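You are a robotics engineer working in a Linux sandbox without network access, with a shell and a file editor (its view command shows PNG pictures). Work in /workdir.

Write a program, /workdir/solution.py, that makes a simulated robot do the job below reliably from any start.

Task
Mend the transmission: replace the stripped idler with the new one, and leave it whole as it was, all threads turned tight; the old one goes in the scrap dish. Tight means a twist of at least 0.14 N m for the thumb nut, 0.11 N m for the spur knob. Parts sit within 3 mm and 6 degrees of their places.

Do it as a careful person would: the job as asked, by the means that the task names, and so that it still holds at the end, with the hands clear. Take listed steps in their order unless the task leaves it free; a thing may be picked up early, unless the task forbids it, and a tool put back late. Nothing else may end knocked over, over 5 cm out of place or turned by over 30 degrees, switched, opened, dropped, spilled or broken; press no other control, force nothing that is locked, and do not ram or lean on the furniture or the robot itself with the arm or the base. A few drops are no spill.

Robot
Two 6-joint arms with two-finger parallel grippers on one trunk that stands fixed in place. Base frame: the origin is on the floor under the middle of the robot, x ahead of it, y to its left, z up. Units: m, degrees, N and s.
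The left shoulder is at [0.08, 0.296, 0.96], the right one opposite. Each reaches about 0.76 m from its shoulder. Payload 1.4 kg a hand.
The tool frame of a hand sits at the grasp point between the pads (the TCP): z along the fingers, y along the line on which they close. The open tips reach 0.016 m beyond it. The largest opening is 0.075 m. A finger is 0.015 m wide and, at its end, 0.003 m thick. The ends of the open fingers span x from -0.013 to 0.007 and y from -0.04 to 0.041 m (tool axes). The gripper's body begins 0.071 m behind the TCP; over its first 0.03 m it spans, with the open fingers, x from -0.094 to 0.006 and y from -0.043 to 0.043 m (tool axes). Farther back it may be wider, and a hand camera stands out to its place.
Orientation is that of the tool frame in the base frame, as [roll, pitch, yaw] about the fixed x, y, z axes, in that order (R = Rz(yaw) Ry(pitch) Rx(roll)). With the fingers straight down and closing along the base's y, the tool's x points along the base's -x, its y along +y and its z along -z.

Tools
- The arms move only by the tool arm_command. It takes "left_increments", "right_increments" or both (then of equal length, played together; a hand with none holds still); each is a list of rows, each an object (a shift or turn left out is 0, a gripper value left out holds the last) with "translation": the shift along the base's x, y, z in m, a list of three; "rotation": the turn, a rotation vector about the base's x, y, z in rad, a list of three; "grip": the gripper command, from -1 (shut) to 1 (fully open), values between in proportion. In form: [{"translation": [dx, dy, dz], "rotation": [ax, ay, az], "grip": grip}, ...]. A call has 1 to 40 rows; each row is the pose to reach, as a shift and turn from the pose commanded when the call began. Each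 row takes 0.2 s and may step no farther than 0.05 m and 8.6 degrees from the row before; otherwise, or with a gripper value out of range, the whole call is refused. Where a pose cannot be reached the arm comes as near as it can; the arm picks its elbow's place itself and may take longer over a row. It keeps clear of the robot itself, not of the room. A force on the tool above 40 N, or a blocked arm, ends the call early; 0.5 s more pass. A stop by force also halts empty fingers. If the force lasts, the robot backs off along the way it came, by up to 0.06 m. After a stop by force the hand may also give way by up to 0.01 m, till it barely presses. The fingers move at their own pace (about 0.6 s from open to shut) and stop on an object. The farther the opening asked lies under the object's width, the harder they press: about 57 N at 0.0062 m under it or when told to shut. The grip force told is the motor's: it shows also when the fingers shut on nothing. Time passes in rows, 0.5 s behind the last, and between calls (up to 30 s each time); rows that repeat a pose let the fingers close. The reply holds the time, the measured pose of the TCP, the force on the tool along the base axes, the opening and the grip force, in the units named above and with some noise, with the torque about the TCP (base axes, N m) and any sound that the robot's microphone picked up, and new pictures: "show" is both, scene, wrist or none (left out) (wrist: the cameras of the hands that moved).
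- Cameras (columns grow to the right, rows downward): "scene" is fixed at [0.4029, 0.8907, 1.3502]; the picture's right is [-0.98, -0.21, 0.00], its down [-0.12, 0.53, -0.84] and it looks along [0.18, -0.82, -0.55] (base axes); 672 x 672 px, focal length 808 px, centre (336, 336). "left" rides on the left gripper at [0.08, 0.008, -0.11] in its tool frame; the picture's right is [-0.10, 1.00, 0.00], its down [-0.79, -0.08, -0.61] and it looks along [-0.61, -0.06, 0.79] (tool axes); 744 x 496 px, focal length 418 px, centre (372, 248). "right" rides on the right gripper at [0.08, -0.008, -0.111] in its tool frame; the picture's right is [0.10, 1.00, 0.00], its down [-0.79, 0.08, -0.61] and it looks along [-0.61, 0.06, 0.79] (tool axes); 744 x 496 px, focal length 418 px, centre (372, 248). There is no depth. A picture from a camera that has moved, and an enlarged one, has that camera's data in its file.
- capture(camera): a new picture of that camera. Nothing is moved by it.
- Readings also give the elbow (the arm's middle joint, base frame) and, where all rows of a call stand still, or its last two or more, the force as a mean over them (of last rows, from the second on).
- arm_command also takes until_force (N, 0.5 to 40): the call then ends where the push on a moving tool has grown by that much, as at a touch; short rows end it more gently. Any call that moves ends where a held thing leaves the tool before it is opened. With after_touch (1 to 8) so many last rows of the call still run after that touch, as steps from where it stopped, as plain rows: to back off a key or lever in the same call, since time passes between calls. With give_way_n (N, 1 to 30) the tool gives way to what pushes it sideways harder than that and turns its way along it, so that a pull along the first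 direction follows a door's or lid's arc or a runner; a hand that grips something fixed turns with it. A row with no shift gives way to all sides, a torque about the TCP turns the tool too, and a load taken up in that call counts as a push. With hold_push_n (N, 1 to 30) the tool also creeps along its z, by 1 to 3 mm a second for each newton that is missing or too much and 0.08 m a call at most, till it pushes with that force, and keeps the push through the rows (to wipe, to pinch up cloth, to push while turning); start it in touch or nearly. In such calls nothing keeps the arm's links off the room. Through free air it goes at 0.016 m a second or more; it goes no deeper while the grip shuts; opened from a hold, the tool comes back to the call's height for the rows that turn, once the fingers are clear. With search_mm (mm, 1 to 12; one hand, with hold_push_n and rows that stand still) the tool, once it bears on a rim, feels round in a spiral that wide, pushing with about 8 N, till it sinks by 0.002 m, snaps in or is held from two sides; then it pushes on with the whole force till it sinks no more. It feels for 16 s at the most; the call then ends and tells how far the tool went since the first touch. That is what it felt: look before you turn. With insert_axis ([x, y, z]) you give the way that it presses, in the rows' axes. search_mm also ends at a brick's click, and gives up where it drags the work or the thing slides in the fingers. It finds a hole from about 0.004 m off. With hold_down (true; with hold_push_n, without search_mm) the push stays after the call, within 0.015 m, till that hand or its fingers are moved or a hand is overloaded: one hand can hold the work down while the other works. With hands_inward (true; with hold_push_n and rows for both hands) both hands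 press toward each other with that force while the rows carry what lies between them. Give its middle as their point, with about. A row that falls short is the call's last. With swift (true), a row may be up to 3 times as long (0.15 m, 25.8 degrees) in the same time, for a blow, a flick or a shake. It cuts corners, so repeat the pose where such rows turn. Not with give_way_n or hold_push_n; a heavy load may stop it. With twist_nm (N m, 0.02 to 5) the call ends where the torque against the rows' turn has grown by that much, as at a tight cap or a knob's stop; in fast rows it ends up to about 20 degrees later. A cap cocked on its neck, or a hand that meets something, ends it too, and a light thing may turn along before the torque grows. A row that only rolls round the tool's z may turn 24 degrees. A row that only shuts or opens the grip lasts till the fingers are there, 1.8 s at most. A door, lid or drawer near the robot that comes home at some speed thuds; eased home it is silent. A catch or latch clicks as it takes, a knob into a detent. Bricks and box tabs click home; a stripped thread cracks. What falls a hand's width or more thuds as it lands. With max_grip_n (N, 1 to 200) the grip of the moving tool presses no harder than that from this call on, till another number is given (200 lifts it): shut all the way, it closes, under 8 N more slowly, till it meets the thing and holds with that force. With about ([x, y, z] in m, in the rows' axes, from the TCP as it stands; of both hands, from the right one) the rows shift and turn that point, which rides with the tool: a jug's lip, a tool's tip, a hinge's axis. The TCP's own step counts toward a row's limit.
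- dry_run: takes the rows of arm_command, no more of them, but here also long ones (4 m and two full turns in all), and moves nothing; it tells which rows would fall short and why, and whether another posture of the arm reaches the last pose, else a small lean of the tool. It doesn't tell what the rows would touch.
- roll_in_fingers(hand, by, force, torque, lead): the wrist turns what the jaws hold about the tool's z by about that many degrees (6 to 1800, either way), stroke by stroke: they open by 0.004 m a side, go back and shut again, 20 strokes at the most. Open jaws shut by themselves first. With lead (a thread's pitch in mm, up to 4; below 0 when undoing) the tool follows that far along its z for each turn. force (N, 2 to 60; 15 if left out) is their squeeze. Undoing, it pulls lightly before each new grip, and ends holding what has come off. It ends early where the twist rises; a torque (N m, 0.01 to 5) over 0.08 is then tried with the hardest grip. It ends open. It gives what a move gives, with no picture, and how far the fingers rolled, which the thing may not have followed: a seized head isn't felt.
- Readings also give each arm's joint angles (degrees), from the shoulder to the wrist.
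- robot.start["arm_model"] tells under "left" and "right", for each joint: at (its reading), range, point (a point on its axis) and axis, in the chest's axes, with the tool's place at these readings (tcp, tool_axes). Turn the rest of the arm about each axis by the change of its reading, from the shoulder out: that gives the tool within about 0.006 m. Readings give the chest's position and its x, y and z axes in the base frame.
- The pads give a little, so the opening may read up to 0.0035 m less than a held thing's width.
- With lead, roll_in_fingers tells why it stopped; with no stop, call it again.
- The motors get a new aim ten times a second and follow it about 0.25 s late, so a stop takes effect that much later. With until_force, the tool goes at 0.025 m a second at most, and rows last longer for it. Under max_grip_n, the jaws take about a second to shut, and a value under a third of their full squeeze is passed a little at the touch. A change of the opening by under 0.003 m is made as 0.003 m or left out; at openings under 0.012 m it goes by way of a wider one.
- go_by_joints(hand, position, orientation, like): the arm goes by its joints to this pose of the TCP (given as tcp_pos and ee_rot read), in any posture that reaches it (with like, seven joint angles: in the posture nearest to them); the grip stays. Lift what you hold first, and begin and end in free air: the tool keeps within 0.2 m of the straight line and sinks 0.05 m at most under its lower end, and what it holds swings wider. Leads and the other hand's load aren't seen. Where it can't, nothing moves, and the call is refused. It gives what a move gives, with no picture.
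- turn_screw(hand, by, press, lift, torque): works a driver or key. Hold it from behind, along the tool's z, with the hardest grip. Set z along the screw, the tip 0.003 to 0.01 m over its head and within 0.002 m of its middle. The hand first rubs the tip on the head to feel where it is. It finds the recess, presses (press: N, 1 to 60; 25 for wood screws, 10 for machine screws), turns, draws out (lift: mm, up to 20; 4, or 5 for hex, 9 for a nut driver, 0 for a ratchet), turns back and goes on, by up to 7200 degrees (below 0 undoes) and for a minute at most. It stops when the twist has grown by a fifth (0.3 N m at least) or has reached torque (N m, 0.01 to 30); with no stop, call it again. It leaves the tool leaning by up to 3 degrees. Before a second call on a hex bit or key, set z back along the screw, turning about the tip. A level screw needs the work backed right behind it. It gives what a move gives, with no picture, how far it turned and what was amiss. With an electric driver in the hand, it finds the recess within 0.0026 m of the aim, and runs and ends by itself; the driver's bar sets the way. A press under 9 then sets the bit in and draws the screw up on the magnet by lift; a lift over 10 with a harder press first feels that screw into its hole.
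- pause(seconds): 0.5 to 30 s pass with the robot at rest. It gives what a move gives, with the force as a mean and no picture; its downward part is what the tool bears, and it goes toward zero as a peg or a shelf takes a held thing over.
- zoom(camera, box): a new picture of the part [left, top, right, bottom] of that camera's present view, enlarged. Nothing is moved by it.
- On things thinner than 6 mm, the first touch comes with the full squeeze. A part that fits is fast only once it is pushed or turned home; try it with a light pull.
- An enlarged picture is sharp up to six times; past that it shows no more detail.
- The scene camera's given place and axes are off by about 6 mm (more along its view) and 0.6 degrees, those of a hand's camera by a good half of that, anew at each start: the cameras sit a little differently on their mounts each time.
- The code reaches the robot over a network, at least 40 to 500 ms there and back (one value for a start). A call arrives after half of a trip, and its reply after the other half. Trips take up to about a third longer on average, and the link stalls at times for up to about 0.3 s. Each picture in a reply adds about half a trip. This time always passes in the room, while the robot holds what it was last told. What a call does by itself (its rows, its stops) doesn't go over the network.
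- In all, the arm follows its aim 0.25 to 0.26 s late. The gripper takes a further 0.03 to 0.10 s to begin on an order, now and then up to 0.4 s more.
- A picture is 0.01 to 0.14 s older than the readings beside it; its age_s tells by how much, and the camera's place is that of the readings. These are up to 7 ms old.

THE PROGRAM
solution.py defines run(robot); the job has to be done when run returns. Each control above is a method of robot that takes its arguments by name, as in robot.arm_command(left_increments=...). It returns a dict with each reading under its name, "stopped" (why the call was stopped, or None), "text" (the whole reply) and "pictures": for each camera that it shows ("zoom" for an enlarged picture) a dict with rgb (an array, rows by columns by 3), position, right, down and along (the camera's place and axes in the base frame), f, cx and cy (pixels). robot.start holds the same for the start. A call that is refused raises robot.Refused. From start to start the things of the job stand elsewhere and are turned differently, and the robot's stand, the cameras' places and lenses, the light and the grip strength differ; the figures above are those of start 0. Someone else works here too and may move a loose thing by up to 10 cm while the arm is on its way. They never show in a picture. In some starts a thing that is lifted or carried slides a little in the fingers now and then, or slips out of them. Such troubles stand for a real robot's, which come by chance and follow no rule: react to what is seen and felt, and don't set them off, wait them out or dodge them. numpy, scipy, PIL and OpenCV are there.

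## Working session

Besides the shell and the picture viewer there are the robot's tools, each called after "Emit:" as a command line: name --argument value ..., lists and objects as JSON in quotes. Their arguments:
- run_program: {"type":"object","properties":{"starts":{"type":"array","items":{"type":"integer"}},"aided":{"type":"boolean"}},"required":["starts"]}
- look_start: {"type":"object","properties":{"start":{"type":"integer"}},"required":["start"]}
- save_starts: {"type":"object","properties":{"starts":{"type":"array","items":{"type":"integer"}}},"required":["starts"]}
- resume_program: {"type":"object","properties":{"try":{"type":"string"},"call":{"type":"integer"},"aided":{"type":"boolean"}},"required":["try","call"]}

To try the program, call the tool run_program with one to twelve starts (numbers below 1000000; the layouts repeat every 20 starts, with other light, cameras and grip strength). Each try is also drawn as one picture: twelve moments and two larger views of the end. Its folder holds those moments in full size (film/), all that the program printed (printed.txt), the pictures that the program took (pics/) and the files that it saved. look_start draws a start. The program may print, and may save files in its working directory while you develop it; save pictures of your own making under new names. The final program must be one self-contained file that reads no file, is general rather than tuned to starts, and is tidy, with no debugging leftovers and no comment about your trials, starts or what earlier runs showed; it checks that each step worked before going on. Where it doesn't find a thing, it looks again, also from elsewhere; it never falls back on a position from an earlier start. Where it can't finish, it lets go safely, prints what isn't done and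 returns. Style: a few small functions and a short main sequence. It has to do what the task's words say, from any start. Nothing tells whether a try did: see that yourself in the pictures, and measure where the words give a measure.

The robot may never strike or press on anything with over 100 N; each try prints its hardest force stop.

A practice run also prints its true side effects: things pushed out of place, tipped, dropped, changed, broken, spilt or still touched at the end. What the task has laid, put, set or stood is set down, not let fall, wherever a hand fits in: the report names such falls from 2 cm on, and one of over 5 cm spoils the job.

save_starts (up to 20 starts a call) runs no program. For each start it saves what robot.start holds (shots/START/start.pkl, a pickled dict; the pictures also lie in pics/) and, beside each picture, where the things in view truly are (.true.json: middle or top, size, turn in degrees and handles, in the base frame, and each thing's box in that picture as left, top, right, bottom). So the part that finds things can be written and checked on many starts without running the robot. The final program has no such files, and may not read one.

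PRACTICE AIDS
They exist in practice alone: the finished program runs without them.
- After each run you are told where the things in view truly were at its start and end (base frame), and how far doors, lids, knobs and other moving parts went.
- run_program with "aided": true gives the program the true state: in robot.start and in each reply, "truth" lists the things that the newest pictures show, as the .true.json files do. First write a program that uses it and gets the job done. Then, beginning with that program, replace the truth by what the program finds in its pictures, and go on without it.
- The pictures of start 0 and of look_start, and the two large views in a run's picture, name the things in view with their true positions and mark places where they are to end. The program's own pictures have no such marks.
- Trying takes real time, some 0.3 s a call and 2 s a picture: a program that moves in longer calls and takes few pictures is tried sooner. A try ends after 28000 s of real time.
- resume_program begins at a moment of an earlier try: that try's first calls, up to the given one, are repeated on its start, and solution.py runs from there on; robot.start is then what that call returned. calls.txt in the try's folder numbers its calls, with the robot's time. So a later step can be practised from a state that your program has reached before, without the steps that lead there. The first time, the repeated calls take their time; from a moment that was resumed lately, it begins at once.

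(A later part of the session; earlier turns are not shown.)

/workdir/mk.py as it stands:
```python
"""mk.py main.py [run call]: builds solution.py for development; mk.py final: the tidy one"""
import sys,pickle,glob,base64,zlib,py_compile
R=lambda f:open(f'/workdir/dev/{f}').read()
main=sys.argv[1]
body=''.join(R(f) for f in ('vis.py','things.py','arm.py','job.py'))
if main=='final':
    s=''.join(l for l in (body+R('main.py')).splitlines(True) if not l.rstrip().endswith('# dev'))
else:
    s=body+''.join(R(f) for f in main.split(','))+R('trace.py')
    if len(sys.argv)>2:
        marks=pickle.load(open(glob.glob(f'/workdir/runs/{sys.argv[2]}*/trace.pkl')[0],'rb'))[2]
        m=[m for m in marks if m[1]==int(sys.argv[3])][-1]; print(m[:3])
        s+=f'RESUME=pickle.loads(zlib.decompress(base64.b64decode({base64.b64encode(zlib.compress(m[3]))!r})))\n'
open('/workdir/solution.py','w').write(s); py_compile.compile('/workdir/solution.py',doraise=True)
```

```bash
cd /workdir; sed -n 30,75p dev/things.py; sed -n 575,790p dev/job.py
```

```text
class Part(Thing):
    """A part of the transmission.

    detail: its shape from close by; likeness: the share of these edges that has to show;
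    period: the turn after which it fits again; tilts: the slants at which it can lie after a fall;
    grasp: the pads' place above its foot; width, opening: of the jaws, shut on it and open about it;
    post: the height at which its foot meets what it slides onto; rock: how far it is turned to and fro on the way;
    yaws: the hand's yaws that have room at its seat; twist: what it is tightened with (N m), if it has a thread.
    """
    likeness, teeth, period, twist, rock, yaws, tilts = 0.5, 0, 0, 0, 7, range(-90, 46, 15), (90,)

    def __init__(self, name, y, z, fitted=True, angle=0):
        super().__init__(name)
        self.seat = pose(np.array([0, y, z]) * MM) @ spin(angle)
        self.fitted, self.place = fitted, self.seat if fitted else None
        body = self.solids[0].corners()
        self.middle, self.girth = body.mean(0), np.ptp(body[:, 0])


class Knob(Part):
    colour, twist, post, grasp, width, opening = RED, 0.17, 73 * MM, 8 * MM * Z, 22.6 * MM, 37 * MM
    solids = [disc(0, 0, 11.6, 0, 12.3, RED), disc(0, 0, 8.4, 12.3, 14, RED), mark(0, 0, 2.7, -0.1, HOLE)]
    detail = [mark(0, 0, 11.3, 12.5), mark(0, 0, 8.4, 14)]


class Spur(Part):
    colour, teeth, post, grasp, width, opening = BLUE, 45, 59 * MM, 13 * MM * Z, 17.3 * MM, 32 * MM
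    period, yaws, tilts = 60, (-60,), ()
    solids = [disc(0, 0, 22.5, 0, 6, BLUE), disc(0, 0, 10, 6, 14, BLUE)]
    detail = [*gear(45, 6, BLUE), disc(0, 0, 10, 6, 13.5, BLUE, sharp=False), HEXAGON[0]]


class Nut(Part):
    colour, twist, post, grasp, width, opening = WHITE, 0.2, 56 * MM, 10.5 * MM * Z, 18.7 * MM, 33 * MM
    tilts = (90, 50)
    solids = [disc(0, 0, 9.4, 4.3, 14.9, WHITE, WOOD), disc(0, 0, 6.6, 0, 4.3, WOOD),
              *(mark(0, 0, 3.25, z, HOLE) for z in (-0.1, 15))]
    detail = [mark(0, 0, 9.25, 14.97), mark(0, 0, 3.25, 15)]


class Cover(Part):
    colour, post, grasp, width, opening = BLACK, 56 * MM, 13 * MM * Z, 54.6 * MM, 69 * MM
    oblong, period, rock, yaws, tilts = True, 360, 2, (-90,), ()
    solids = detail = [block(0, -5, 27.2, 52.7, 0.5, 20.1, BLACK, radius=6.5),
                       block(0, 63.6, 9.7, 16, 0.5, 21, BLACK), block(0, -68.6, 9.7, 11, 0.5, 21, BLACK)]
    seen = look_at_post(bench, arm, part)
    close_in(arm, hand_at(apply(part.place, part.grasp), yaws[0], lean), part.teeth)
    part.fitted = seen
    grip(arm, part, part.place)
    part.fitted = True
    return arm, yaws[0], yaws[-1]


def arc(point, start, end, lean):
    return [hand_at(point, yaw, lean) for yaw in np.linspace(start, end, int(abs(end - start) / 8) + 2)[1:]]


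def stroke(arm, part, first, last, **options):
    """Turns the gripped part along its thread, and tells whether twist_nm ended that."""
    stopped = arm.go(*arc(apply(part.place, part.grasp), first, last, arm.lean), **options)
    height = above_seat(part) + PITCH * (spin_of(arm.tool) - first) / 360
    part.place = shifted(part.seat, Z * np.clip(height, 0, THREAD))
    return stopped


def swing_back(arm, part, yaw):
    """Opens the fingers, turns them back about the part and grips it again."""
    point, arm.part = apply(part.place, part.grasp), None
    arm.go(arm.aim, arm.aim, part.opening, *arc(point, spin_of(arm.aim), yaw, arm.lean))
    arm.settle(hand_at(point, yaw, arm.lean), 1.5 * MM, tries=3)
    grip(arm, part, part.place)


def comes_off(arm, part):
    """Pulls lightly on the gripped part, and tells whether it follows. If not, it is pressed back."""
    aim = arm.aim
    arm.go(shifted(aim, 8 * MM * Z), press=-6, speed=0.3)
    say('pull', (arm.load - part.place)[2, 3] * 1e3, arm=arm)  # dev
    if (arm.load - part.place)[2, 3] < 7 * MM:
        arm.go(aim, press=4, speed=0.3)
        say('back', (arm.load - part.place)[2, 3] * 1e3, arm=arm)  # dev
    return (arm.load - part.place)[2, 3] > 3 * MM


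def unscrew(arm, part, first, last):
    for _ in range(int(2 * THREAD / PITCH * 360 / (last - first))):
        stroke(arm, part, first, last, press=2)
        if above_seat(part) > THREAD - 0.01 * MM and comes_off(arm, part):
            return
        swing_back(arm, part, first)
    raise Mishap(f'the {part.name} does not come off')


def take_off(bench, part):
    arm, first, last = take_hold(bench, part, 1)
    if part.twist:
        unscrew(arm, part, first, last)
    part.fitted = False
    arm.go(raised(arm.aim), speed=0.15)


def fetch(bench, part, takers):
    """Gets the part into the hand of one of the takers (arm, lean), by way of the table if need be."""
    for _ in range(12):
        arm = bench.holder(part)
        if arm and (arm, arm.lean) in takers and not part.dropped:
            checkpoint(bench, 'holding ' + part.name)  # dev
            return use(bench, arm)
        if arm:
            park(bench, part, takers)
        elif part.fitted:
            take_off(bench, part)
        elif part.dropped:
            rescue(bench, part)
        else:
            pick(bench, part, takers)
    raise Mishap(f'the {part.name} could not be picked up')


def lay_aside(bench, part):
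    takers = fitters(bench, part)
    fetch(bench, part, takers)
    park(bench, part, takers)


def scrap(bench, part):
    dish = bench.dish
    search(bench, dish)
    floor = pose(dish.place[:3, 3] + 4 * MM * Z)
    hands = {(arm, lean): hand for arm, lean, hand in best_stances(bench, [], part, floor[:3, 3], but=dish)}
    if not hands:
        raise Mishap(f'the {dish.name} is out of reach')
    arm = fetch(bench, part, list(hands))
    yaw = spin_of(hands[arm, arm.lean])
    guesses = [dish.place @ spin(angle) for angle in (0, -6, 6)]
    place, share = locate(hover(bench, arm, floor, yaw), dish.solids, guesses, (6 * MM, 0.04), 0.02)
    say('dish', share, gap(dish.place, place)[:3] * 1e3)  # dev
    if share < 0.55:
        raise Mishap(f'the {dish.name} is no longer where it was')
    set_down(arm, shifted(floor, gap(dish.place, place)[:3] * (1, 1, 0)), yaw)
    if inspect(arm, part, part.place, (4 * MM, 0.02), 0.012, RED) is None:
        raise Mishap(f'the {part.name} does not show in the {dish.name}')


# ---------------------------------------------------------------- putting on

def feel_home(bench, arm, hand):
    """Lowers the held part until the tool is at this pose. Where it is borne too early, it feels about in a spiral.

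    The part is turned to and fro all the while, so that friction lets it slide.
    """
    part, stuck, height = arm.part, 0, arm.tool[2, 3] - hand[2, 3]
    for k in range(36):
        turns = stuck // 2
        offset = 0.55 * MM * np.sqrt(turns) * np.array([np.cos(2.4 * turns), np.sin(2.4 * turns), 0])
        aim = moved(arm.aim, 0.6 * gap(arm.tool, shifted(hand, offset)))
        aim[2, 3] = arm.tool[2, 3] - (1 if stuck else 5) * MM
        arm.go(*(turned(aim, arm.load[:3, 3], side * part.rock) for side in (1, -1)), aim, press=5 if stuck else 0)
        before = arm.load[:3, 3]  # dev
        if part.twist or part.teeth and stuck:
            sight(bench, arm)
        last, height = height, arm.tool[2, 3] - hand[2, 3]
        say('  feel', k, stuck, before * 1e3, arm.load[:3, 3] * 1e3, height * 1e3, arm=arm)  # dev
        if last - height < MM:
            if stuck and height < 2 * MM and norm(gap(arm.tool, hand)[:2]) < 3.5 * MM:
                arm.go(aim)
                return
            stuck += 1
    raise Mishap(f'the {part.name} does not go home')


def put_on(bench, part):
    arm = fetch(bench, part, fitters(bench, part))
    yaws = seat_yaws(arm, arm.lean, part) or part.yaws
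    home = shifted(part.seat, THREAD * Z) if part.twist else part.seat

    def over(height, aside=0.):
        return carrying(arm, shifted(home, (0, aside, height - home[2, 3])), yaws[len(yaws) // 2], part.period)
    travel(arm, over(0.085))
    sight(bench, arm)
    if not check_grip(arm):
        park(bench, part, fitters(bench, part))
        raise Mishap(f'the {part.name} did not sit well in the fingers')
    if isinstance(part, Idler):  # on its way down it has to pass the shaft
        arm.go(over(0.06, -2.5 * MM))
        arm.settle(over(0.06, -2.5 * MM), 1.5 * MM)
    arm.go(shifted(arm.aim, Z * (part.post + 6 * MM - arm.load[2, 3])), speed=0.15)
    sight(bench, arm)
    arm.settle(over(part.post + 4 * MM))
    checkpoint(bench, 'over ' + part.name)  # dev
    feel_home(bench, arm, over(home[2, 3]))
    part.fitted, part.place = True, home
    release(arm)
    if not look_at_post(bench, arm, part):
        part.place = shifted(home, 2 * PLAY * Z)
    if not is_on(part):
        raise Mishap(f'the {part.name} is not on its seat')


def is_on(part):
    return part.fitted and above_seat(part) < PLAY + (THREAD if part.twist else 0)


def tighten(bench, part):
    """Turns a part down its thread until it has borne its twist in two strokes running."""
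    arm, first, last = take_hold(bench, part, -1)
    stops = 0
    for _ in range(int(2 * THREAD / PITCH * 360 / (first - last))):
        stops = stops + 1 if stroke(arm, part, first, last, press=3, twist_nm=part.twist) else 0
        say('stroke', stops, spin_of(arm.tool), part.place[2, 3] * 1e3, arm=arm)  # dev
        if stops == 2:
            break
        swing_back(arm, part, first)
    release(arm)
    if stops < 2 or not look_at_post(bench, arm, part) or above_seat(part) > PLAY:
        raise Mishap(f'the {part.name} does not get tight on its seat')


def refit(bench, part):
    if not is_on(part):
        put_on(bench, part)
    if part.twist:
        tighten(bench, part)
```

```bash
cd /workdir; cat dev/x13.py; for d in runs/045_*; do echo $d; cat $d/printed.txt | cut -c1-200 | tail -40; done | head -150
```

```text
def probe(bench, part):
    def true_yaw():
        arm.look(apply(part.place, part.grasp), 0.03); s = SPY[0]
        key = 'thumb nut' if 'nut' in part.name else part.name
        ts = sorted([t for t in s.last if t['name'] == key], key=lambda t: norm(t['centre'] - s.truth['origin'] - part.seat[:3, 3]))
        return ts[0]['yaw'] if ts else None
    def loosen():
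        swing_back(arm, part, last); stroke(arm, part, last, first, press=2); swing_back(arm, part, first)
    arm, first, last = take_hold(bench, part, -1)
    print('PROBE', part.name, 'delivered', true_yaw())
    loosen(); print('PROBE loosened', true_yaw())
    release(arm); tighten(bench, part); print('PROBE NORMAL', true_yaw())
    arm, first, last = take_hold(bench, part, -1)
    loosen(); print('PROBE loosened', true_yaw())
    for t in (0.05, 0.08, 0.11, 0.14, 0.17, 0.2, 0.25):
        for _ in range(3):
            s = stroke(arm, part, first, last, press=3, twist_nm=t, speed=0.15)
            print('PROBE', t, 'stop' if s else 'through', 'tool %.0f' % (spin_of(arm.tool) - first), 'Tz', arm.twist, 'true', true_yaw())
            swing_back(arm, part, first)
            if s: break
    release(arm)


def plan(bench, _plan=plan):
    return _plan(bench)[:2] + [('probe', probe, bench.parts[i]) for i in (2, 3, 0)]
runs/045_start60

runs/045_start61

runs/045_start63

runs/045_start67
```

```bash
cd /workdir; ls runs/045_start60; for d in runs/045_*; do echo $d; grep -h PROBE $d/* 2>/dev/null | cut -c1-160 | tail -22; done | head -120
```

```text
calls.txt
film
film.png
log.txt
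pics
printed.txt
solution.py
trace.pkl
runs/045_start60
PROBE 0.08 stop tool -2 Tz -0.05 true -94.0
PROBE 0.11 stop tool -1 Tz -0.01 true -95.0
PROBE 0.14 stop tool -8 Tz -0.03 true -101.0
PROBE 0.17 stop tool -11 Tz -0.02 true -104.0
PROBE 0.2 stop tool -11 Tz -0.06 true -107.0
PROBE 0.25 stop tool -23 Tz -0.03 true -113.0
PROBE spur knob delivered -90.0
PROBE loosened 29.0
PROBE NORMAL -86.0
PROBE loosened 32.0
PROBE 0.05 stop tool -25 Tz -0.04 true 6.0
PROBE 0.08 stop tool -80 Tz -0.11 true -78.0
PROBE 0.11 stop tool -4 Tz -0.06 true -82.0
PROBE 0.14 stop tool -1 Tz 0.01 true -83.0
PROBE 0.17 stop tool -7 Tz 0.04 true -90.0
PROBE 0.2 stop tool -0 Tz 0.03 true -90.0
PROBE 0.25 stop tool -0 Tz 0.01 true -90.0
    print('PROBE', part.name, 'delivered', true_yaw())
    loosen(); print('PROBE loosened', true_yaw())
    release(arm); tighten(bench, part); print('PROBE NORMAL', true_yaw())
    loosen(); print('PROBE loosened', true_yaw())
            print('PROBE', t, 'stop' if s else 'through', 'tool %.0f' % (spin_of(arm.tool) - first), 'Tz', arm.twist, 'true', true_yaw())
runs/045_start61
PROBE 0.08 stop tool -5 Tz 0.03 true -95.0
PROBE 0.11 stop tool -1 Tz -0.06 true -96.0
PROBE 0.14 stop tool -13 Tz 0.0 true -104.0
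PROBE 0.17 stop tool -0 Tz -0.03 true -105.0
PROBE 0.2 stop tool -2 Tz -0.03 true -106.0
PROBE 0.25 stop tool -5 Tz -0.05 true -110.0
PROBE spur knob delivered -90.0
PROBE loosened 44.0
PROBE NORMAL -87.0
PROBE loosened 48.0
PROBE 0.05 stop tool -1 Tz -0.03 true 46.0
PROBE 0.08 stop tool -128 Tz -0.09 true -79.0
PROBE 0.11 stop tool -0 Tz -0.11 true -80.0
PROBE 0.14 stop tool -1 Tz -0.01 true -81.0
PROBE 0.17 stop tool -4 Tz -0.1 true -85.0
PROBE 0.2 stop tool -5 Tz -0.06 true -90.0
PROBE 0.25 stop tool -0 Tz -0.05 true -90.0
    print('PROBE', part.name, 'delivered', true_yaw())
    loosen(); print('PROBE loosened', true_yaw())
    release(arm); tighten(bench, part); print('PROBE NORMAL', true_yaw())
    loosen(); print('PROBE loosened', true_yaw())
            print('PROBE', t, 'stop' if s else 'through', 'tool %.0f' % (spin_of(arm.tool) - first), 'Tz', arm.twist, 'true', true_yaw())
runs/045_start63
PROBE 0.08 stop tool -104 Tz 0.0 true -102.0
PROBE 0.11 stop tool -0 Tz -0.05 true -103.0
PROBE 0.14 stop tool -1 Tz 0.02 true -104.0
PROBE 0.17 stop tool -0 Tz -0.1 true -104.0
PROBE 0.2 stop tool -6 Tz -0.06 true -109.0
PROBE 0.25 stop tool -2 Tz 0.01 true -111.0
PROBE spur knob delivered -90.0
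PROBE loosened 45.0
PROBE NORMAL -86.0
PROBE loosened 49.0
PROBE 0.05 stop tool -123 Tz -0.06 true -70.0
PROBE 0.08 stop tool -4 Tz -0.1 true -74.0
PROBE 0.11 stop tool -3 Tz -0.03 true -78.0
PROBE 0.14 stop tool -1 Tz -0.07 true -79.0
PROBE 0.17 stop tool -5 Tz -0.06 true -84.0
PROBE 0.2 stop tool -6 Tz 0.0 true -90.0
PROBE 0.25 stop tool -1 Tz -0.05 true -90.0
    print('PROBE', part.name, 'delivered', true_yaw())
    loosen(); print('PROBE loosened', true_yaw())
    release(arm); tighten(bench, part); print('PROBE NORMAL', true_yaw())
    loosen(); print('PROBE loosened', true_yaw())
            print('PROBE', t, 'stop' if s else 'through', 'tool %.0f' % (spin_of(arm.tool) - first), 'Tz', arm.twist, 'true', true_yaw())
runs/045_start67
PROBE 0.08 stop tool -100 Tz -0.1 true -101.0
PROBE 0.11 stop tool -0 Tz -0.02 true -101.0
PROBE 0.14 stop tool -1 Tz 0.01 true -102.0
PROBE 0.17 stop tool -1 Tz 0.02 true -103.0
PROBE 0.2 stop tool -5 Tz -0.04 true -107.0
PROBE 0.25 stop tool -4 Tz -0.01 true -111.0
PROBE spur knob delivered -90.0
PROBE loosened 44.0
PROBE NORMAL -84.0
PROBE loosened 51.0
PROBE 0.05 stop tool -129 Tz -0.07 true -73.0
PROBE 0.08 stop tool -1 Tz -0.08 true -74.0
PROBE 0.11 stop tool -1 Tz 0.0 true -75.0
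PROBE 0.14 stop tool -4 Tz -0.1 true -79.0
PROBE 0.17 stop tool -5 Tz -0.08 true -83.0
PROBE 0.2 stop tool -7 Tz -0.03 true -90.0
PROBE 0.25 stop tool -1 Tz -0.02 true -90.0
    print('PROBE', part.name, 'delivered', true_yaw())
    loosen(); print('PROBE loosened', true_yaw())
    release(arm); tighten(bench, part); print('PROBE NORMAL', true_yaw())
    loosen(); print('PROBE loosened', true_yaw())
            print('PROBE', t, 'stop' if s else 'through', 'tool %.0f' % (spin_of(arm.tool) - first), 'Tz', arm.twist, 'true', true_yaw())
```

```bash
cd /workdir; sed -i 's/RED, 0.17, 73 \* MM/RED, 0.22, 73 * MM/' dev/things.py && python3 mk.py final && diff solution.py bak/final_043.py; python3 -m py_compile solution.py && wc -l solution.py; cp solution.py bak/final_046.py
```

```text
363c363
<     colour, twist, post, grasp, width, opening = RED, 0.22, 73 * MM, 8 * MM * Z, 22.6 * MM, 37 * MM
---
>     colour, twist, post, grasp, width, opening = RED, 0.17, 73 * MM, 8 * MM * Z, 22.6 * MM, 37 * MM
1387 solution.py
```

Emit:
run_program --starts '[124,125,126,127,128,129,130,131,132,133,134,135]'

```text
start 124: the program ran to its end; ended at 1697 s after 777 calls; force stops 0; side effects: none; picture: runs/046_start124/film.png
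truly, at the start (base frame, m): idler middle [0.442, -0.056, 0.749], turned 21.0 degrees; transmission cover middle [0.41, 0.102, 0.775], turned -90.0 degrees; spur gear middle [0.41, 0.132, 0.796], turned -90.0 degrees; thumb nut middle [0.41, 0.172, 0.793], turned -90.0 degrees; thumb nut middle [0.41, 0.032, 0.793], turned -90.0 degrees; spur knob middle [0.41, 0.132, 0.81], turned -90.0 degrees; gear scrap top [0.579, -0.105, 0.744], turned -120.0 degrees; scrap dish middle [0.579, -0.105, 0.752], turned -120.0 degrees; leaflet middle [0.68, 0.212, 0.873], turned -84.0 degrees
truly, at the end (base frame, m): transmission cover middle [0.41, 0.101, 0.775], turned -90.0 degrees; spur gear middle [0.409, 0.132, 0.796], turned -88.0 degrees; thumb nut middle [0.41, 0.172, 0.793], turned -35.0 degrees; thumb nut middle [0.41, 0.032, 0.793], turned -35.0 degrees; spur knob middle [0.41, 0.132, 0.81], turned -16.0 degrees; stripped idler middle [0.587, -0.105, 0.753], turned -48.0 degrees; gear scrap top [0.58, -0.105, 0.744], turned -120.0 degrees

start 125: the program ran to its end; ended at 1689 s after 772 calls; force stops 0; side effects: none; picture: runs/046_start125/film.png
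truly, at the start (base frame, m): idler middle [0.53, 0.12, 0.749], turned -153.0 degrees; transmission cover middle [0.46, 0.252, 0.775], turned -90.0 degrees; spur gear middle [0.46, 0.282, 0.796], turned -90.0 degrees; thumb nut middle [0.46, 0.322, 0.793], turned -90.0 degrees; thumb nut middle [0.46, 0.182, 0.793], turned -90.0 degrees; spur knob middle [0.46, 0.282, 0.81], turned -90.0 degrees; gear scrap top [0.54, -0.082, 0.744], turned -63.0 degrees; scrap dish middle [0.54, -0.082, 0.752], turned -63.0 degrees; leaflet middle [0.718, 0.314, 0.873], turned -81.0 degrees
truly, at the end (base frame, m): transmission cover middle [0.461, 0.252, 0.775], turned -90.0 degrees; spur gear middle [0.46, 0.283, 0.796], turned -88.0 degrees; thumb nut middle [0.46, 0.322, 0.793], turned -42.0 degrees; thumb nut middle [0.46, 0.182, 0.793], turned -44.0 degrees; spur knob middle [0.46, 0.282, 0.81], turned -148.0 degrees; stripped idler middle [0.544, -0.084, 0.753], turned -49.0 degrees; gear scrap top [0.54, -0.082, 0.744], turned -62.0 degrees

start 126: the program ran to its end; ended at 1405 s after 828 calls; force stops 0; side effects: none; picture: runs/046_start126/film.png
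truly, at the start (base frame, m): idler middle [0.305, -0.042, 0.749], turned -52.0 degrees; transmission cover middle [0.41, 0.102, 0.775], turned -90.0 degrees; spur gear middle [0.41, 0.132, 0.796], turned -90.0 degrees; thumb nut middle [0.41, 0.172, 0.793], turned -90.0 degrees; thumb nut middle [0.41, 0.032, 0.793], turned -90.0 degrees; spur knob middle [0.41, 0.132, 0.81], turned -90.0 degrees; scrap dish middle [0.469, -0.237, 0.752], turned -57.0 degrees
truly, at the end (base frame, m): top gear middle [0.41, 0.133, 0.78], turned -90.0 degrees; output gear middle [0.41, 0.073, 0.771], turned -90.0 degrees; idler middle [0.41, 0.109, 0.771], turned -90.0 degrees; transmission cover middle [0.379, 0.32, 0.75], turned 1.0 degrees; spur gear middle [0.283, 0.085, 0.747], turned -59.0 degrees; thumb nut middle [0.322, 0.197, 0.747], turned -27.0 degrees; thumb nut middle [0.26, 0.137, 0.747], turned -61.0 degrees; spur knob middle [0.296, 0.16, 0.747], turned -167.0 degrees; stripped idler middle [0.475, -0.242, 0.753], turned -63.0 degrees; gear scrap top [0.47, -0.237, 0.744], turned -57.0 degrees; scrap dish middle [0.47, -0.237, 0.752], turned -57.0 degrees; leaflet middle [0.615, 0.226, 0.873], turned -88.0 degrees
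Trouble: the left arm stopped in row 1 (left hand): the held thing left the tool; the commanded pose is now the measured one
Trouble: the cover does not go home
Trouble: the cover does not go home
Trouble: the cover does not go home
Trouble: the cover does not go home
Trouble: the cover does not go home
Trouble: the cover does not go home
Trouble: the cover does not go home
Not done: fit the cover, fit the left thumb nut, fit the right thumb nut, fit the spur gear, fit the spur knob

start 127: the program ran to its end; ended at 1553 s after 753 calls; force stops 0; side effects: none; picture: runs/046_start127/film.png
truly, at the start (base frame, m): idler middle [0.324, -0.003, 0.749], turned 34.0 degrees; transmission cover middle [0.36, 0.152, 0.775], turned -90.0 degrees; spur gear middle [0.36, 0.182, 0.796], turned -90.0 degrees; thumb nut middle [0.36, 0.222, 0.793], turned -90.0 degrees; thumb nut middle [0.36, 0.082, 0.793], turned -90.0 degrees; spur knob middle [0.36, 0.182, 0.81], turned -90.0 degrees; gear scrap top [0.462, -0.045, 0.744], turned -99.0 degrees; scrap dish middle [0.462, -0.045, 0.752], turned -99.0 degrees; leaflet middle [0.639, 0.17, 0.873], turned -87.0 degrees
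truly, at the end (base frame, m): transmission cover middle [0.36, 0.152, 0.775], turned -90.0 degrees; spur gear middle [0.36, 0.182, 0.796], turned -88.0 degrees; thumb nut middle [0.36, 0.222, 0.793], turned -169.0 degrees; thumb nut middle [0.36, 0.082, 0.793], turned -38.0 degrees; spur knob middle [0.36, 0.182, 0.81], turned -151.0 degrees; stripped idler middle [0.466, -0.048, 0.753], turned -34.0 degrees; gear scrap top [0.462, -0.045, 0.744], turned -99.0 degrees

start 128: the program ran to its end; ended at 1227 s after 957 calls; force stops 0; side effects: none; picture: runs/046_start128/film.png
truly, at the start (base frame, m): idler middle [0.283, 0.011, 0.749], turned 175.0 degrees; transmission cover middle [0.41, 0.202, 0.775], turned -90.0 degrees; spur gear middle [0.41, 0.232, 0.796], turned -90.0 degrees; thumb nut middle [0.41, 0.272, 0.793], turned -90.0 degrees; thumb nut middle [0.41, 0.132, 0.793], turned -90.0 degrees; spur knob middle [0.41, 0.232, 0.81], turned -90.0 degrees; gear scrap top [0.4, 0.007, 0.744], turned -24.0 degrees; scrap dish middle [0.4, 0.007, 0.752], turned -24.0 degrees; leaflet middle [0.627, 0.219, 0.873], turned -85.0 degrees
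truly, at the end (base frame, m): top gear middle [0.41, 0.232, 0.78], turned -90.0 degrees; transmission cover middle [0.411, 0.203, 0.775], turned -90.0 degrees; spur gear middle [0.306, 0.312, 0.747], turned -1.0 degrees; thumb nut middle [0.41, 0.272, 0.793], turned -42.0 degrees; thumb nut middle [0.197, 0.216, 0.747], turned -58.0 degrees; spur knob middle [0.306, 0.252, 0.747], turned -165.0 degrees; stripped idler middle [0.403, 0.004, 0.753], turned -34.0 degrees; gear scrap top [0.401, 0.006, 0.744], turned -24.0 degrees; leaflet middle [0.627, 0.219, 0.873], turned -85.0 degrees
Trouble: the left arm fell short
Trouble: the right thumb nut is out of reach
Trouble: the right thumb nut is out of reach
Trouble: the right thumb nut is out of reach
Trouble: the right thumb nut is out of reach
Trouble: the right thumb nut is out of reach
Trouble: the right thumb nut is out of reach
Not done: fit the right thumb nut, fit the spur gear, fit the spur knob

start 129: the program ran to its end; ended at 1564 s after 732 calls; force stops 0; side effects: none; picture: runs/046_start129/film.png
truly, at the start (base frame, m): idler middle [0.394, 0.073, 0.749], turned -170.0 degrees; transmission cover middle [0.41, 0.202, 0.775], turned -90.0 degrees; spur gear middle [0.41, 0.232, 0.796], turned -90.0 degrees; thumb nut middle [0.41, 0.272, 0.793], turned -90.0 degrees; thumb nut middle [0.41, 0.132, 0.793], turned -90.0 degrees; spur knob middle [0.41, 0.232, 0.81], turned -90.0 degrees; gear scrap top [0.357, -0.076, 0.744], turned 175.0 degrees; scrap dish middle [0.357, -0.076, 0.752], turned 175.0 degrees; leaflet middle [0.653, 0.194, 0.873], turned -89.0 degrees
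truly, at the end (base frame, m): transmission cover middle [0.41, 0.203, 0.775], turned -90.0 degrees; spur gear middle [0.41, 0.232, 0.796], turned -88.0 degrees; thumb nut middle [0.41, 0.272, 0.793], turned -34.0 degrees; thumb nut middle [0.41, 0.132, 0.793], turned -37.0 degrees; spur knob middle [0.41, 0.232, 0.81], turned -27.0 degrees; stripped idler middle [0.362, -0.079, 0.753], turned -34.0 degrees; gear scrap top [0.357, -0.076, 0.744], turned 175.0 degrees; scrap dish middle [0.357, -0.076, 0.752], turned 175.0 degrees

start 130: the program ran to its end; ended at 1758 s after 855 calls; force stops 0; side effects: none; picture: runs/046_start130/film.png
truly, at the start (base frame, m): idler middle [0.545, -0.096, 0.749], turned -59.0 degrees; transmission cover middle [0.51, 0.052, 0.775], turned -90.0 degrees; spur gear middle [0.51, 0.082, 0.796], turned -90.0 degrees; thumb nut middle [0.51, 0.122, 0.793], turned -90.0 degrees; thumb nut middle [0.51, -0.018, 0.793], turned -90.0 degrees; spur knob middle [0.51, 0.082, 0.81], turned -90.0 degrees; gear scrap top [0.534, -0.265, 0.744], turned -66.0 degrees; scrap dish middle [0.534, -0.265, 0.752], turned -66.0 degrees
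truly, at the end (base frame, m): transmission cover middle [0.511, 0.051, 0.775], turned -90.0 degrees; spur gear middle [0.51, 0.082, 0.796], turned -88.0 degrees; thumb nut middle [0.51, 0.122, 0.793], turned -35.0 degrees; thumb nut middle [0.51, -0.018, 0.793], turned -122.0 degrees; spur knob middle [0.51, 0.082, 0.81], turned -142.0 degrees; stripped idler middle [0.539, -0.265, 0.753], turned -63.0 degrees; gear scrap top [0.534, -0.265, 0.744], turned -66.0 degrees; scrap dish middle [0.534, -0.265, 0.752], turned -66.0 degrees

start 131: the program ran to its end; ended at 2057 s after 972 calls; force stops 0; side effects: none; picture: runs/046_start131/film.png
truly, at the start (base frame, m): idler middle [0.611, -0.005, 0.749], turned -132.0 degrees; transmission cover middle [0.56, 0.152, 0.775], turned -90.0 degrees; spur gear middle [0.56, 0.182, 0.796], turned -90.0 degrees; thumb nut middle [0.56, 0.222, 0.793], turned -90.0 degrees; thumb nut middle [0.56, 0.082, 0.793], turned -90.0 degrees; spur knob middle [0.56, 0.182, 0.81], turned -90.0 degrees; gear scrap top [0.501, -0.125, 0.744], turned -103.0 degrees; scrap dish middle [0.501, -0.125, 0.752], turned -103.0 degrees
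truly, at the end (base frame, m): transmission cover middle [0.561, 0.152, 0.775], turned -90.0 degrees; spur gear middle [0.56, 0.183, 0.796], turned -88.0 degrees; thumb nut middle [0.56, 0.222, 0.793], turned -36.0 degrees; thumb nut middle [0.56, 0.082, 0.793], turned -117.0 degrees; spur knob middle [0.56, 0.182, 0.81], turned -144.0 degrees; stripped idler middle [0.505, -0.123, 0.753], turned -48.0 degrees; gear scrap top [0.502, -0.125, 0.744], turned -103.0 degrees; scrap dish middle [0.502, -0.125, 0.752], turned -103.0 degrees

start 132: the program ran to its end; ended at 1554 s after 729 calls; force stops 0; side effects: none; picture: runs/046_start132/film.png
truly, at the start (base frame, m): idler middle [0.247, 0.083, 0.749], turned -60.0 degrees; transmission cover middle [0.41, 0.202, 0.775], turned -90.0 degrees; spur gear middle [0.41, 0.232, 0.796], turned -90.0 degrees; thumb nut middle [0.41, 0.272, 0.793], turned -90.0 degrees; thumb nut middle [0.41, 0.132, 0.793], turned -90.0 degrees; spur knob middle [0.41, 0.232, 0.81], turned -90.0 degrees; gear scrap top [0.389, -0.059, 0.744], turned -88.0 degrees; scrap dish middle [0.389, -0.059, 0.752], turned -88.0 degrees; leaflet middle [0.734, 0.148, 0.873], turned -91.0 degrees
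truly, at the end (base frame, m): transmission cover middle [0.41, 0.202, 0.775], turned -90.0 degrees; spur gear middle [0.41, 0.232, 0.796], turned -89.0 degrees; thumb nut middle [0.41, 0.272, 0.793], turned -37.0 degrees; thumb nut middle [0.41, 0.132, 0.793], turned -57.0 degrees; spur knob middle [0.41, 0.232, 0.81], turned -28.0 degrees; stripped idler middle [0.393, -0.065, 0.753], turned -33.0 degrees; gear scrap top [0.389, -0.059, 0.744], turned -88.0 degrees

start 133: the program ran to its end; ended at 1806 s after 893 calls; force stops 0; side effects: none; picture: runs/046_start133/film.png
truly, at the start (base frame, m): idler middle [0.301, 0.028, 0.749], turned -29.0 degrees; transmission cover middle [0.51, 0.052, 0.775], turned -90.0 degrees; spur gear middle [0.51, 0.082, 0.796], turned -90.0 degrees; thumb nut middle [0.51, 0.122, 0.793], turned -90.0 degrees; thumb nut middle [0.51, -0.018, 0.793], turned -90.0 degrees; spur knob middle [0.51, 0.082, 0.81], turned -90.0 degrees; gear scrap top [0.392, -0.148, 0.744], turned -89.0 degrees; scrap dish middle [0.392, -0.148, 0.752], turned -89.0 degrees; leaflet middle [0.709, 0.022, 0.873], turned -78.0 degrees
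truly, at the end (base frame, m): transmission cover middle [0.51, 0.051, 0.775], turned -90.0 degrees; spur gear middle [0.51, 0.082, 0.796], turned -89.0 degrees; thumb nut middle [0.51, 0.122, 0.793], turned -35.0 degrees; thumb nut middle [0.51, -0.018, 0.793], turned -127.0 degrees; spur knob middle [0.51, 0.082, 0.81], turned -147.0 degrees; stripped idler middle [0.395, -0.149, 0.753], turned -50.0 degrees; gear scrap top [0.392, -0.148, 0.744], turned -89.0 degrees; scrap dish middle [0.392, -0.148, 0.752], turned -89.0 degrees

start 134: the program ran to its end; ended at 1668 s after 778 calls; force stops 0; side effects: none; picture: runs/046_start134/film.png
truly, at the start (base frame, m): idler middle [0.485, -0.082, 0.749], turned -120.0 degrees; transmission cover middle [0.51, 0.202, 0.775], turned -90.0 degrees; spur gear middle [0.51, 0.232, 0.796], turned -90.0 degrees; thumb nut middle [0.51, 0.272, 0.793], turned -90.0 degrees; thumb nut middle [0.51, 0.132, 0.793], turned -90.0 degrees; spur knob middle [0.51, 0.232, 0.81], turned -90.0 degrees; gear scrap top [0.647, -0.078, 0.744], turned -55.0 degrees; scrap dish middle [0.647, -0.078, 0.752], turned -55.0 degrees
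truly, at the end (base frame, m): transmission cover middle [0.511, 0.202, 0.775], turned -90.0 degrees; spur gear middle [0.51, 0.232, 0.796], turned -89.0 degrees; thumb nut middle [0.51, 0.272, 0.793], turned -45.0 degrees; thumb nut middle [0.51, 0.132, 0.793], turned -35.0 degrees; spur knob middle [0.51, 0.232, 0.81], turned -141.0 degrees; stripped idler middle [0.653, -0.079, 0.753], turned -50.0 degrees; gear scrap top [0.647, -0.078, 0.744], turned -55.0 degrees

start 135: the program ran to its end; ended at 1574 s after 776 calls; force stops 0; side effects: none; picture: runs/046_start135/film.png
truly, at the start (base frame, m): idler middle [0.319, 0.121, 0.749], turned 6.0 degrees; transmission cover middle [0.41, 0.252, 0.775], turned -90.0 degrees; spur gear middle [0.41, 0.282, 0.796], turned -90.0 degrees; thumb nut middle [0.41, 0.322, 0.793], turned -90.0 degrees; thumb nut middle [0.41, 0.182, 0.793], turned -90.0 degrees; spur knob middle [0.41, 0.282, 0.81], turned -90.0 degrees; gear scrap top [0.341, -0.007, 0.744], turned -100.0 degrees; scrap dish middle [0.341, -0.007, 0.752], turned -100.0 degrees; leaflet middle [0.669, 0.292, 0.873], turned -109.0 degrees
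truly, at the end (base frame, m): transmission cover middle [0.41, 0.253, 0.775], turned -90.0 degrees; spur gear middle [0.41, 0.282, 0.796], turned -88.0 degrees; thumb nut middle [0.41, 0.322, 0.793], turned -60.0 degrees; thumb nut middle [0.41, 0.182, 0.793], turned -42.0 degrees; spur knob middle [0.41, 0.282, 0.81], turned -8.0 degrees; stripped idler middle [0.344, -0.012, 0.753], turned -33.0 degrees; gear scrap top [0.341, -0.007, 0.744], turned -100.0 degrees; leaflet middle [0.669, 0.292, 0.873], turned -109.0 degrees
```

View /workdir/runs/046_start126/film.png

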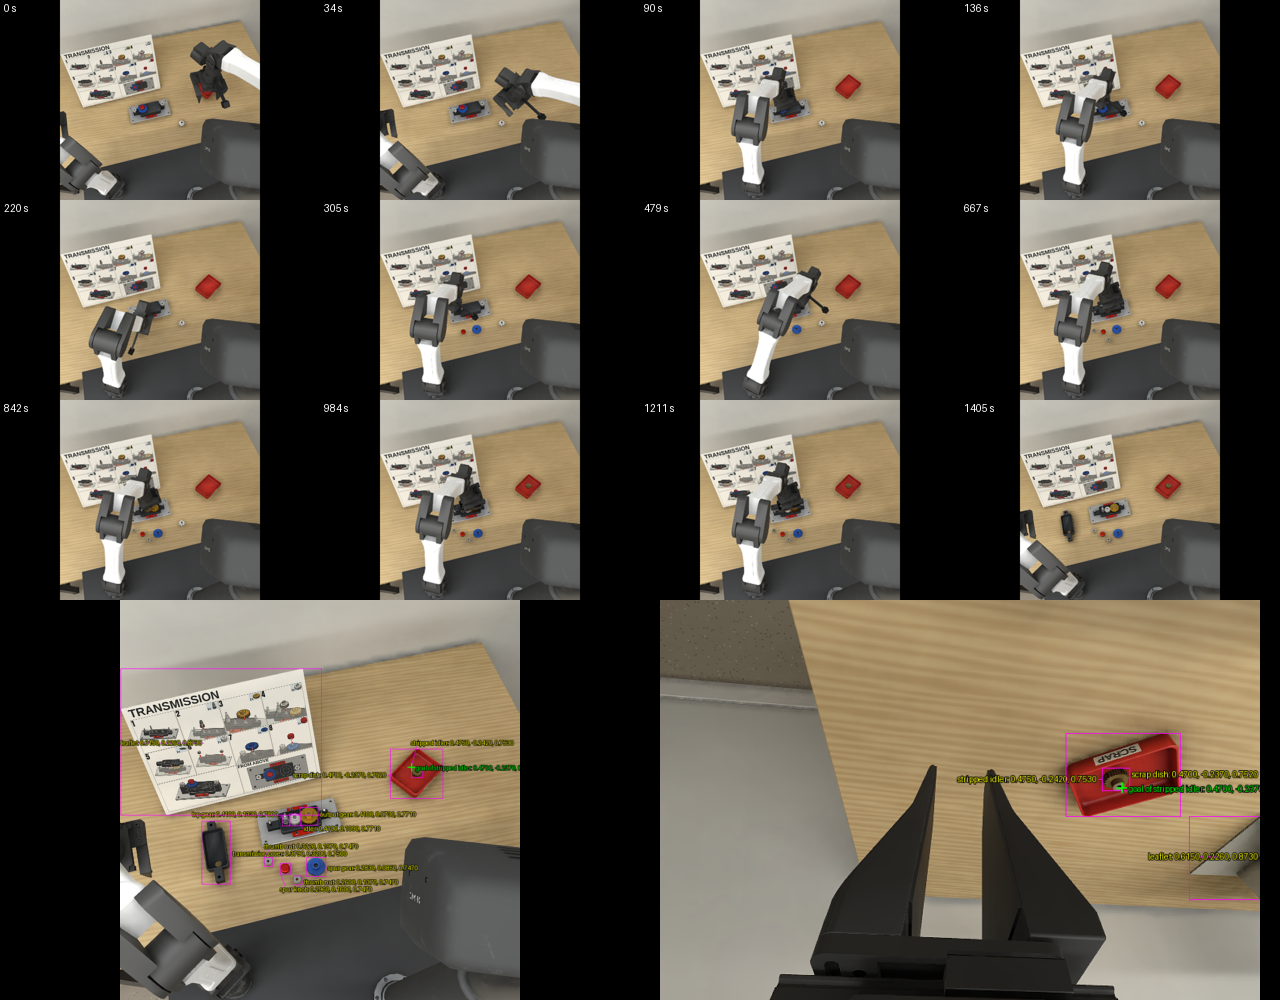

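View /workdir/runs/046_start128/film.png

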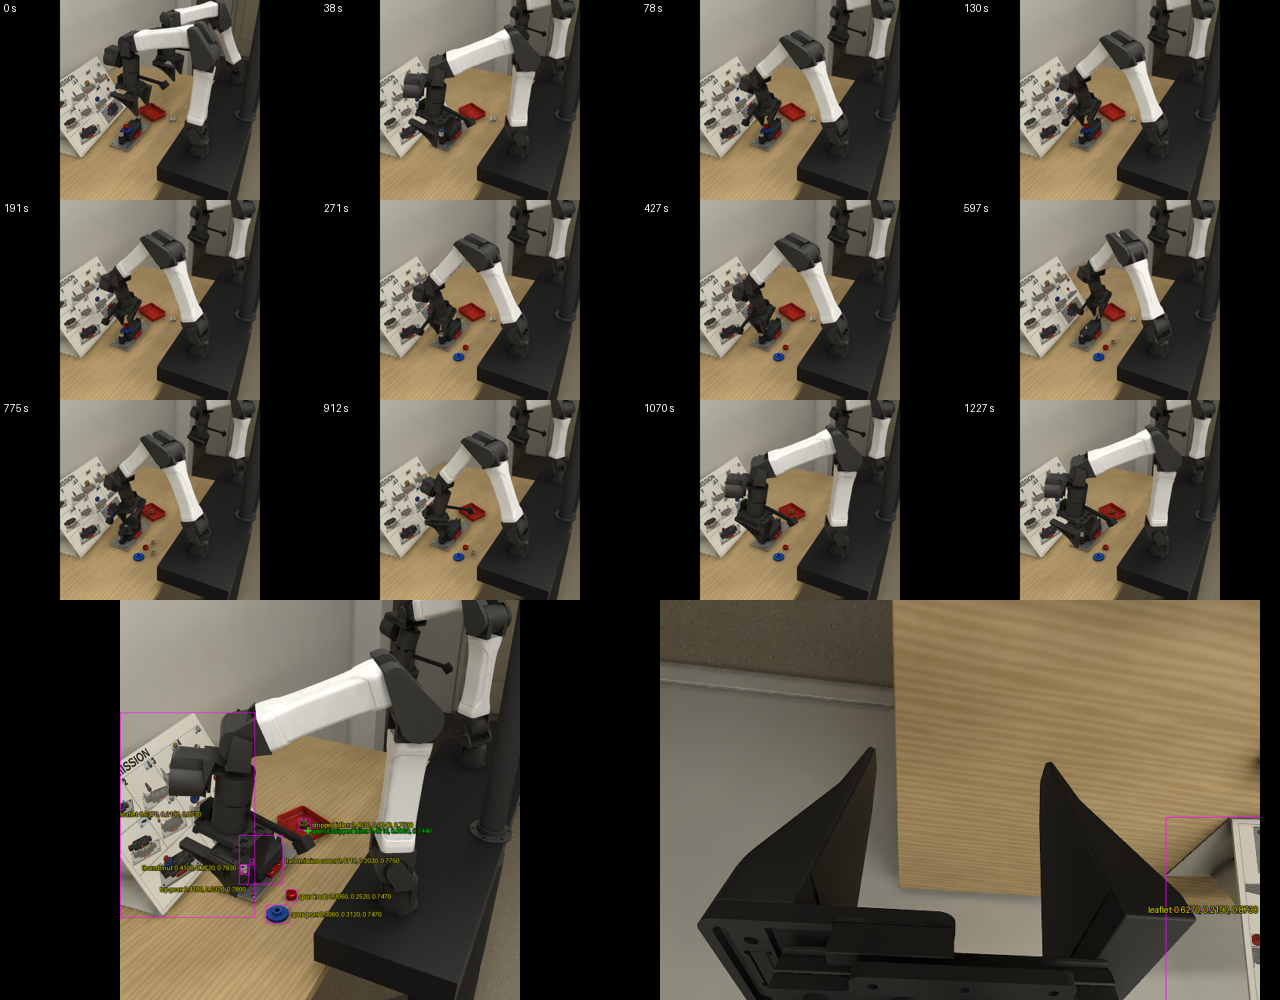

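```bash
cd /workdir; cat mk.py; wc -l dev/*.py; ls runs/046_start126 ; ls runs/046_start126/pics | wc -l; head -5 runs/046_start126/calls.txt | cut -c1-250
```

```text
"""mk.py main.py [run call]: builds solution.py for development; mk.py final: the tidy one"""
import sys,pickle,glob,base64,zlib,py_compile
R=lambda f:open(f'/workdir/dev/{f}').read()
main=sys.argv[1]
body=''.join(R(f) for f in ('vis.py','things.py','arm.py','job.py'))
if main=='final':
    s=''.join(l for l in (body+R('main.py')).splitlines(True) if not l.rstrip().endswith('# dev'))
else:
    s=body+''.join(R(f) for f in main.split(','))+R('trace.py')
    if len(sys.argv)>2:
        marks=pickle.load(open(glob.glob(f'/workdir/runs/{sys.argv[2]}*/trace.pkl')[0],'rb'))[2]
        m=[m for m in marks if m[1]==int(sys.argv[3])][-1]; print(m[:3])
        s+=f'RESUME=pickle.loads(zlib.decompress(base64.b64decode({base64.b64encode(zlib.compress(m[3]))!r})))\n'
open('/workdir/solution.py','w').write(s); py_compile.compile('/workdir/solution.py',doraise=True)
   198 dev/arm.py
    32 dev/armerr.py
    27 dev/ba.py
    43 dev/dbg.py
    29 dev/drop.py
    16 dev/e1.py
    14 dev/e2.py
     8 dev/e3.py
    15 dev/e4.py
    26 dev/e5.py
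    44 dev/e6.py
    13 dev/e7.py
     5 dev/ed.py
    32 dev/f1.py
    22 dev/f2.py
    21 dev/f3.py
    22 dev/f4.py
    13 dev/fing.py
    59 dev/fitmodel.py
    14 dev/g1.py
    21 dev/g2.py
    17 dev/g3.py
    14 dev/g4.py
    17 dev/g5.py
    29 dev/g6.py
    15 dev/g7.py
    17 dev/g8.py
    12 dev/g9.py
    11 dev/h1.py
    19 dev/h10.py
    30 dev/h11.py
    21 dev/h12.py
    14 dev/h13.py
    34 dev/h14.py
    22 dev/h15.py
    31 dev/h16.py
     8 dev/h17.py
    11 dev/h2.py
    26 dev/h3.py
    19 dev/h4.py
    14 dev/h5.py
    14 dev/h6.py
    20 dev/h7.py
    15 dev/h8.py
    14 dev/h9.py
   752 dev/job.py
    13 dev/k1.py
    21 dev/k2.py
    21 dev/k3.py
    14 dev/k4.py
    11 dev/k5.py
    15 dev/k6.py
    17 dev/lagan.py
    32 dev/lib0.py
    64 dev/main.py
    41 dev/main0.py
    12 dev/model.py
    19 dev/parts0.py
    48 dev/pfit.py
     8 dev/pio.py
    94 dev/things.py
    76 dev/trace.py
   313 dev/vis.py
    32 dev/x1.py
     4 dev/x11.py
    57 dev/x12.py
    27 dev/x13.py
    10 dev/x2.py
    57 dev/x3.py
     9 dev/x4.py
    25 dev/x5.py
    21 dev/x6.py
    38 dev/x7.py
    12 dev/x8.py
    19 dev/x9.py
  3000 total
calls.txt
film
film.png
pics
printed.txt
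solution.py
198
1 2.8 s arm_command
2 5.5 s arm_command
3 5.7 s capture
4 9.1 s arm_command
5 9.2 s capture
```

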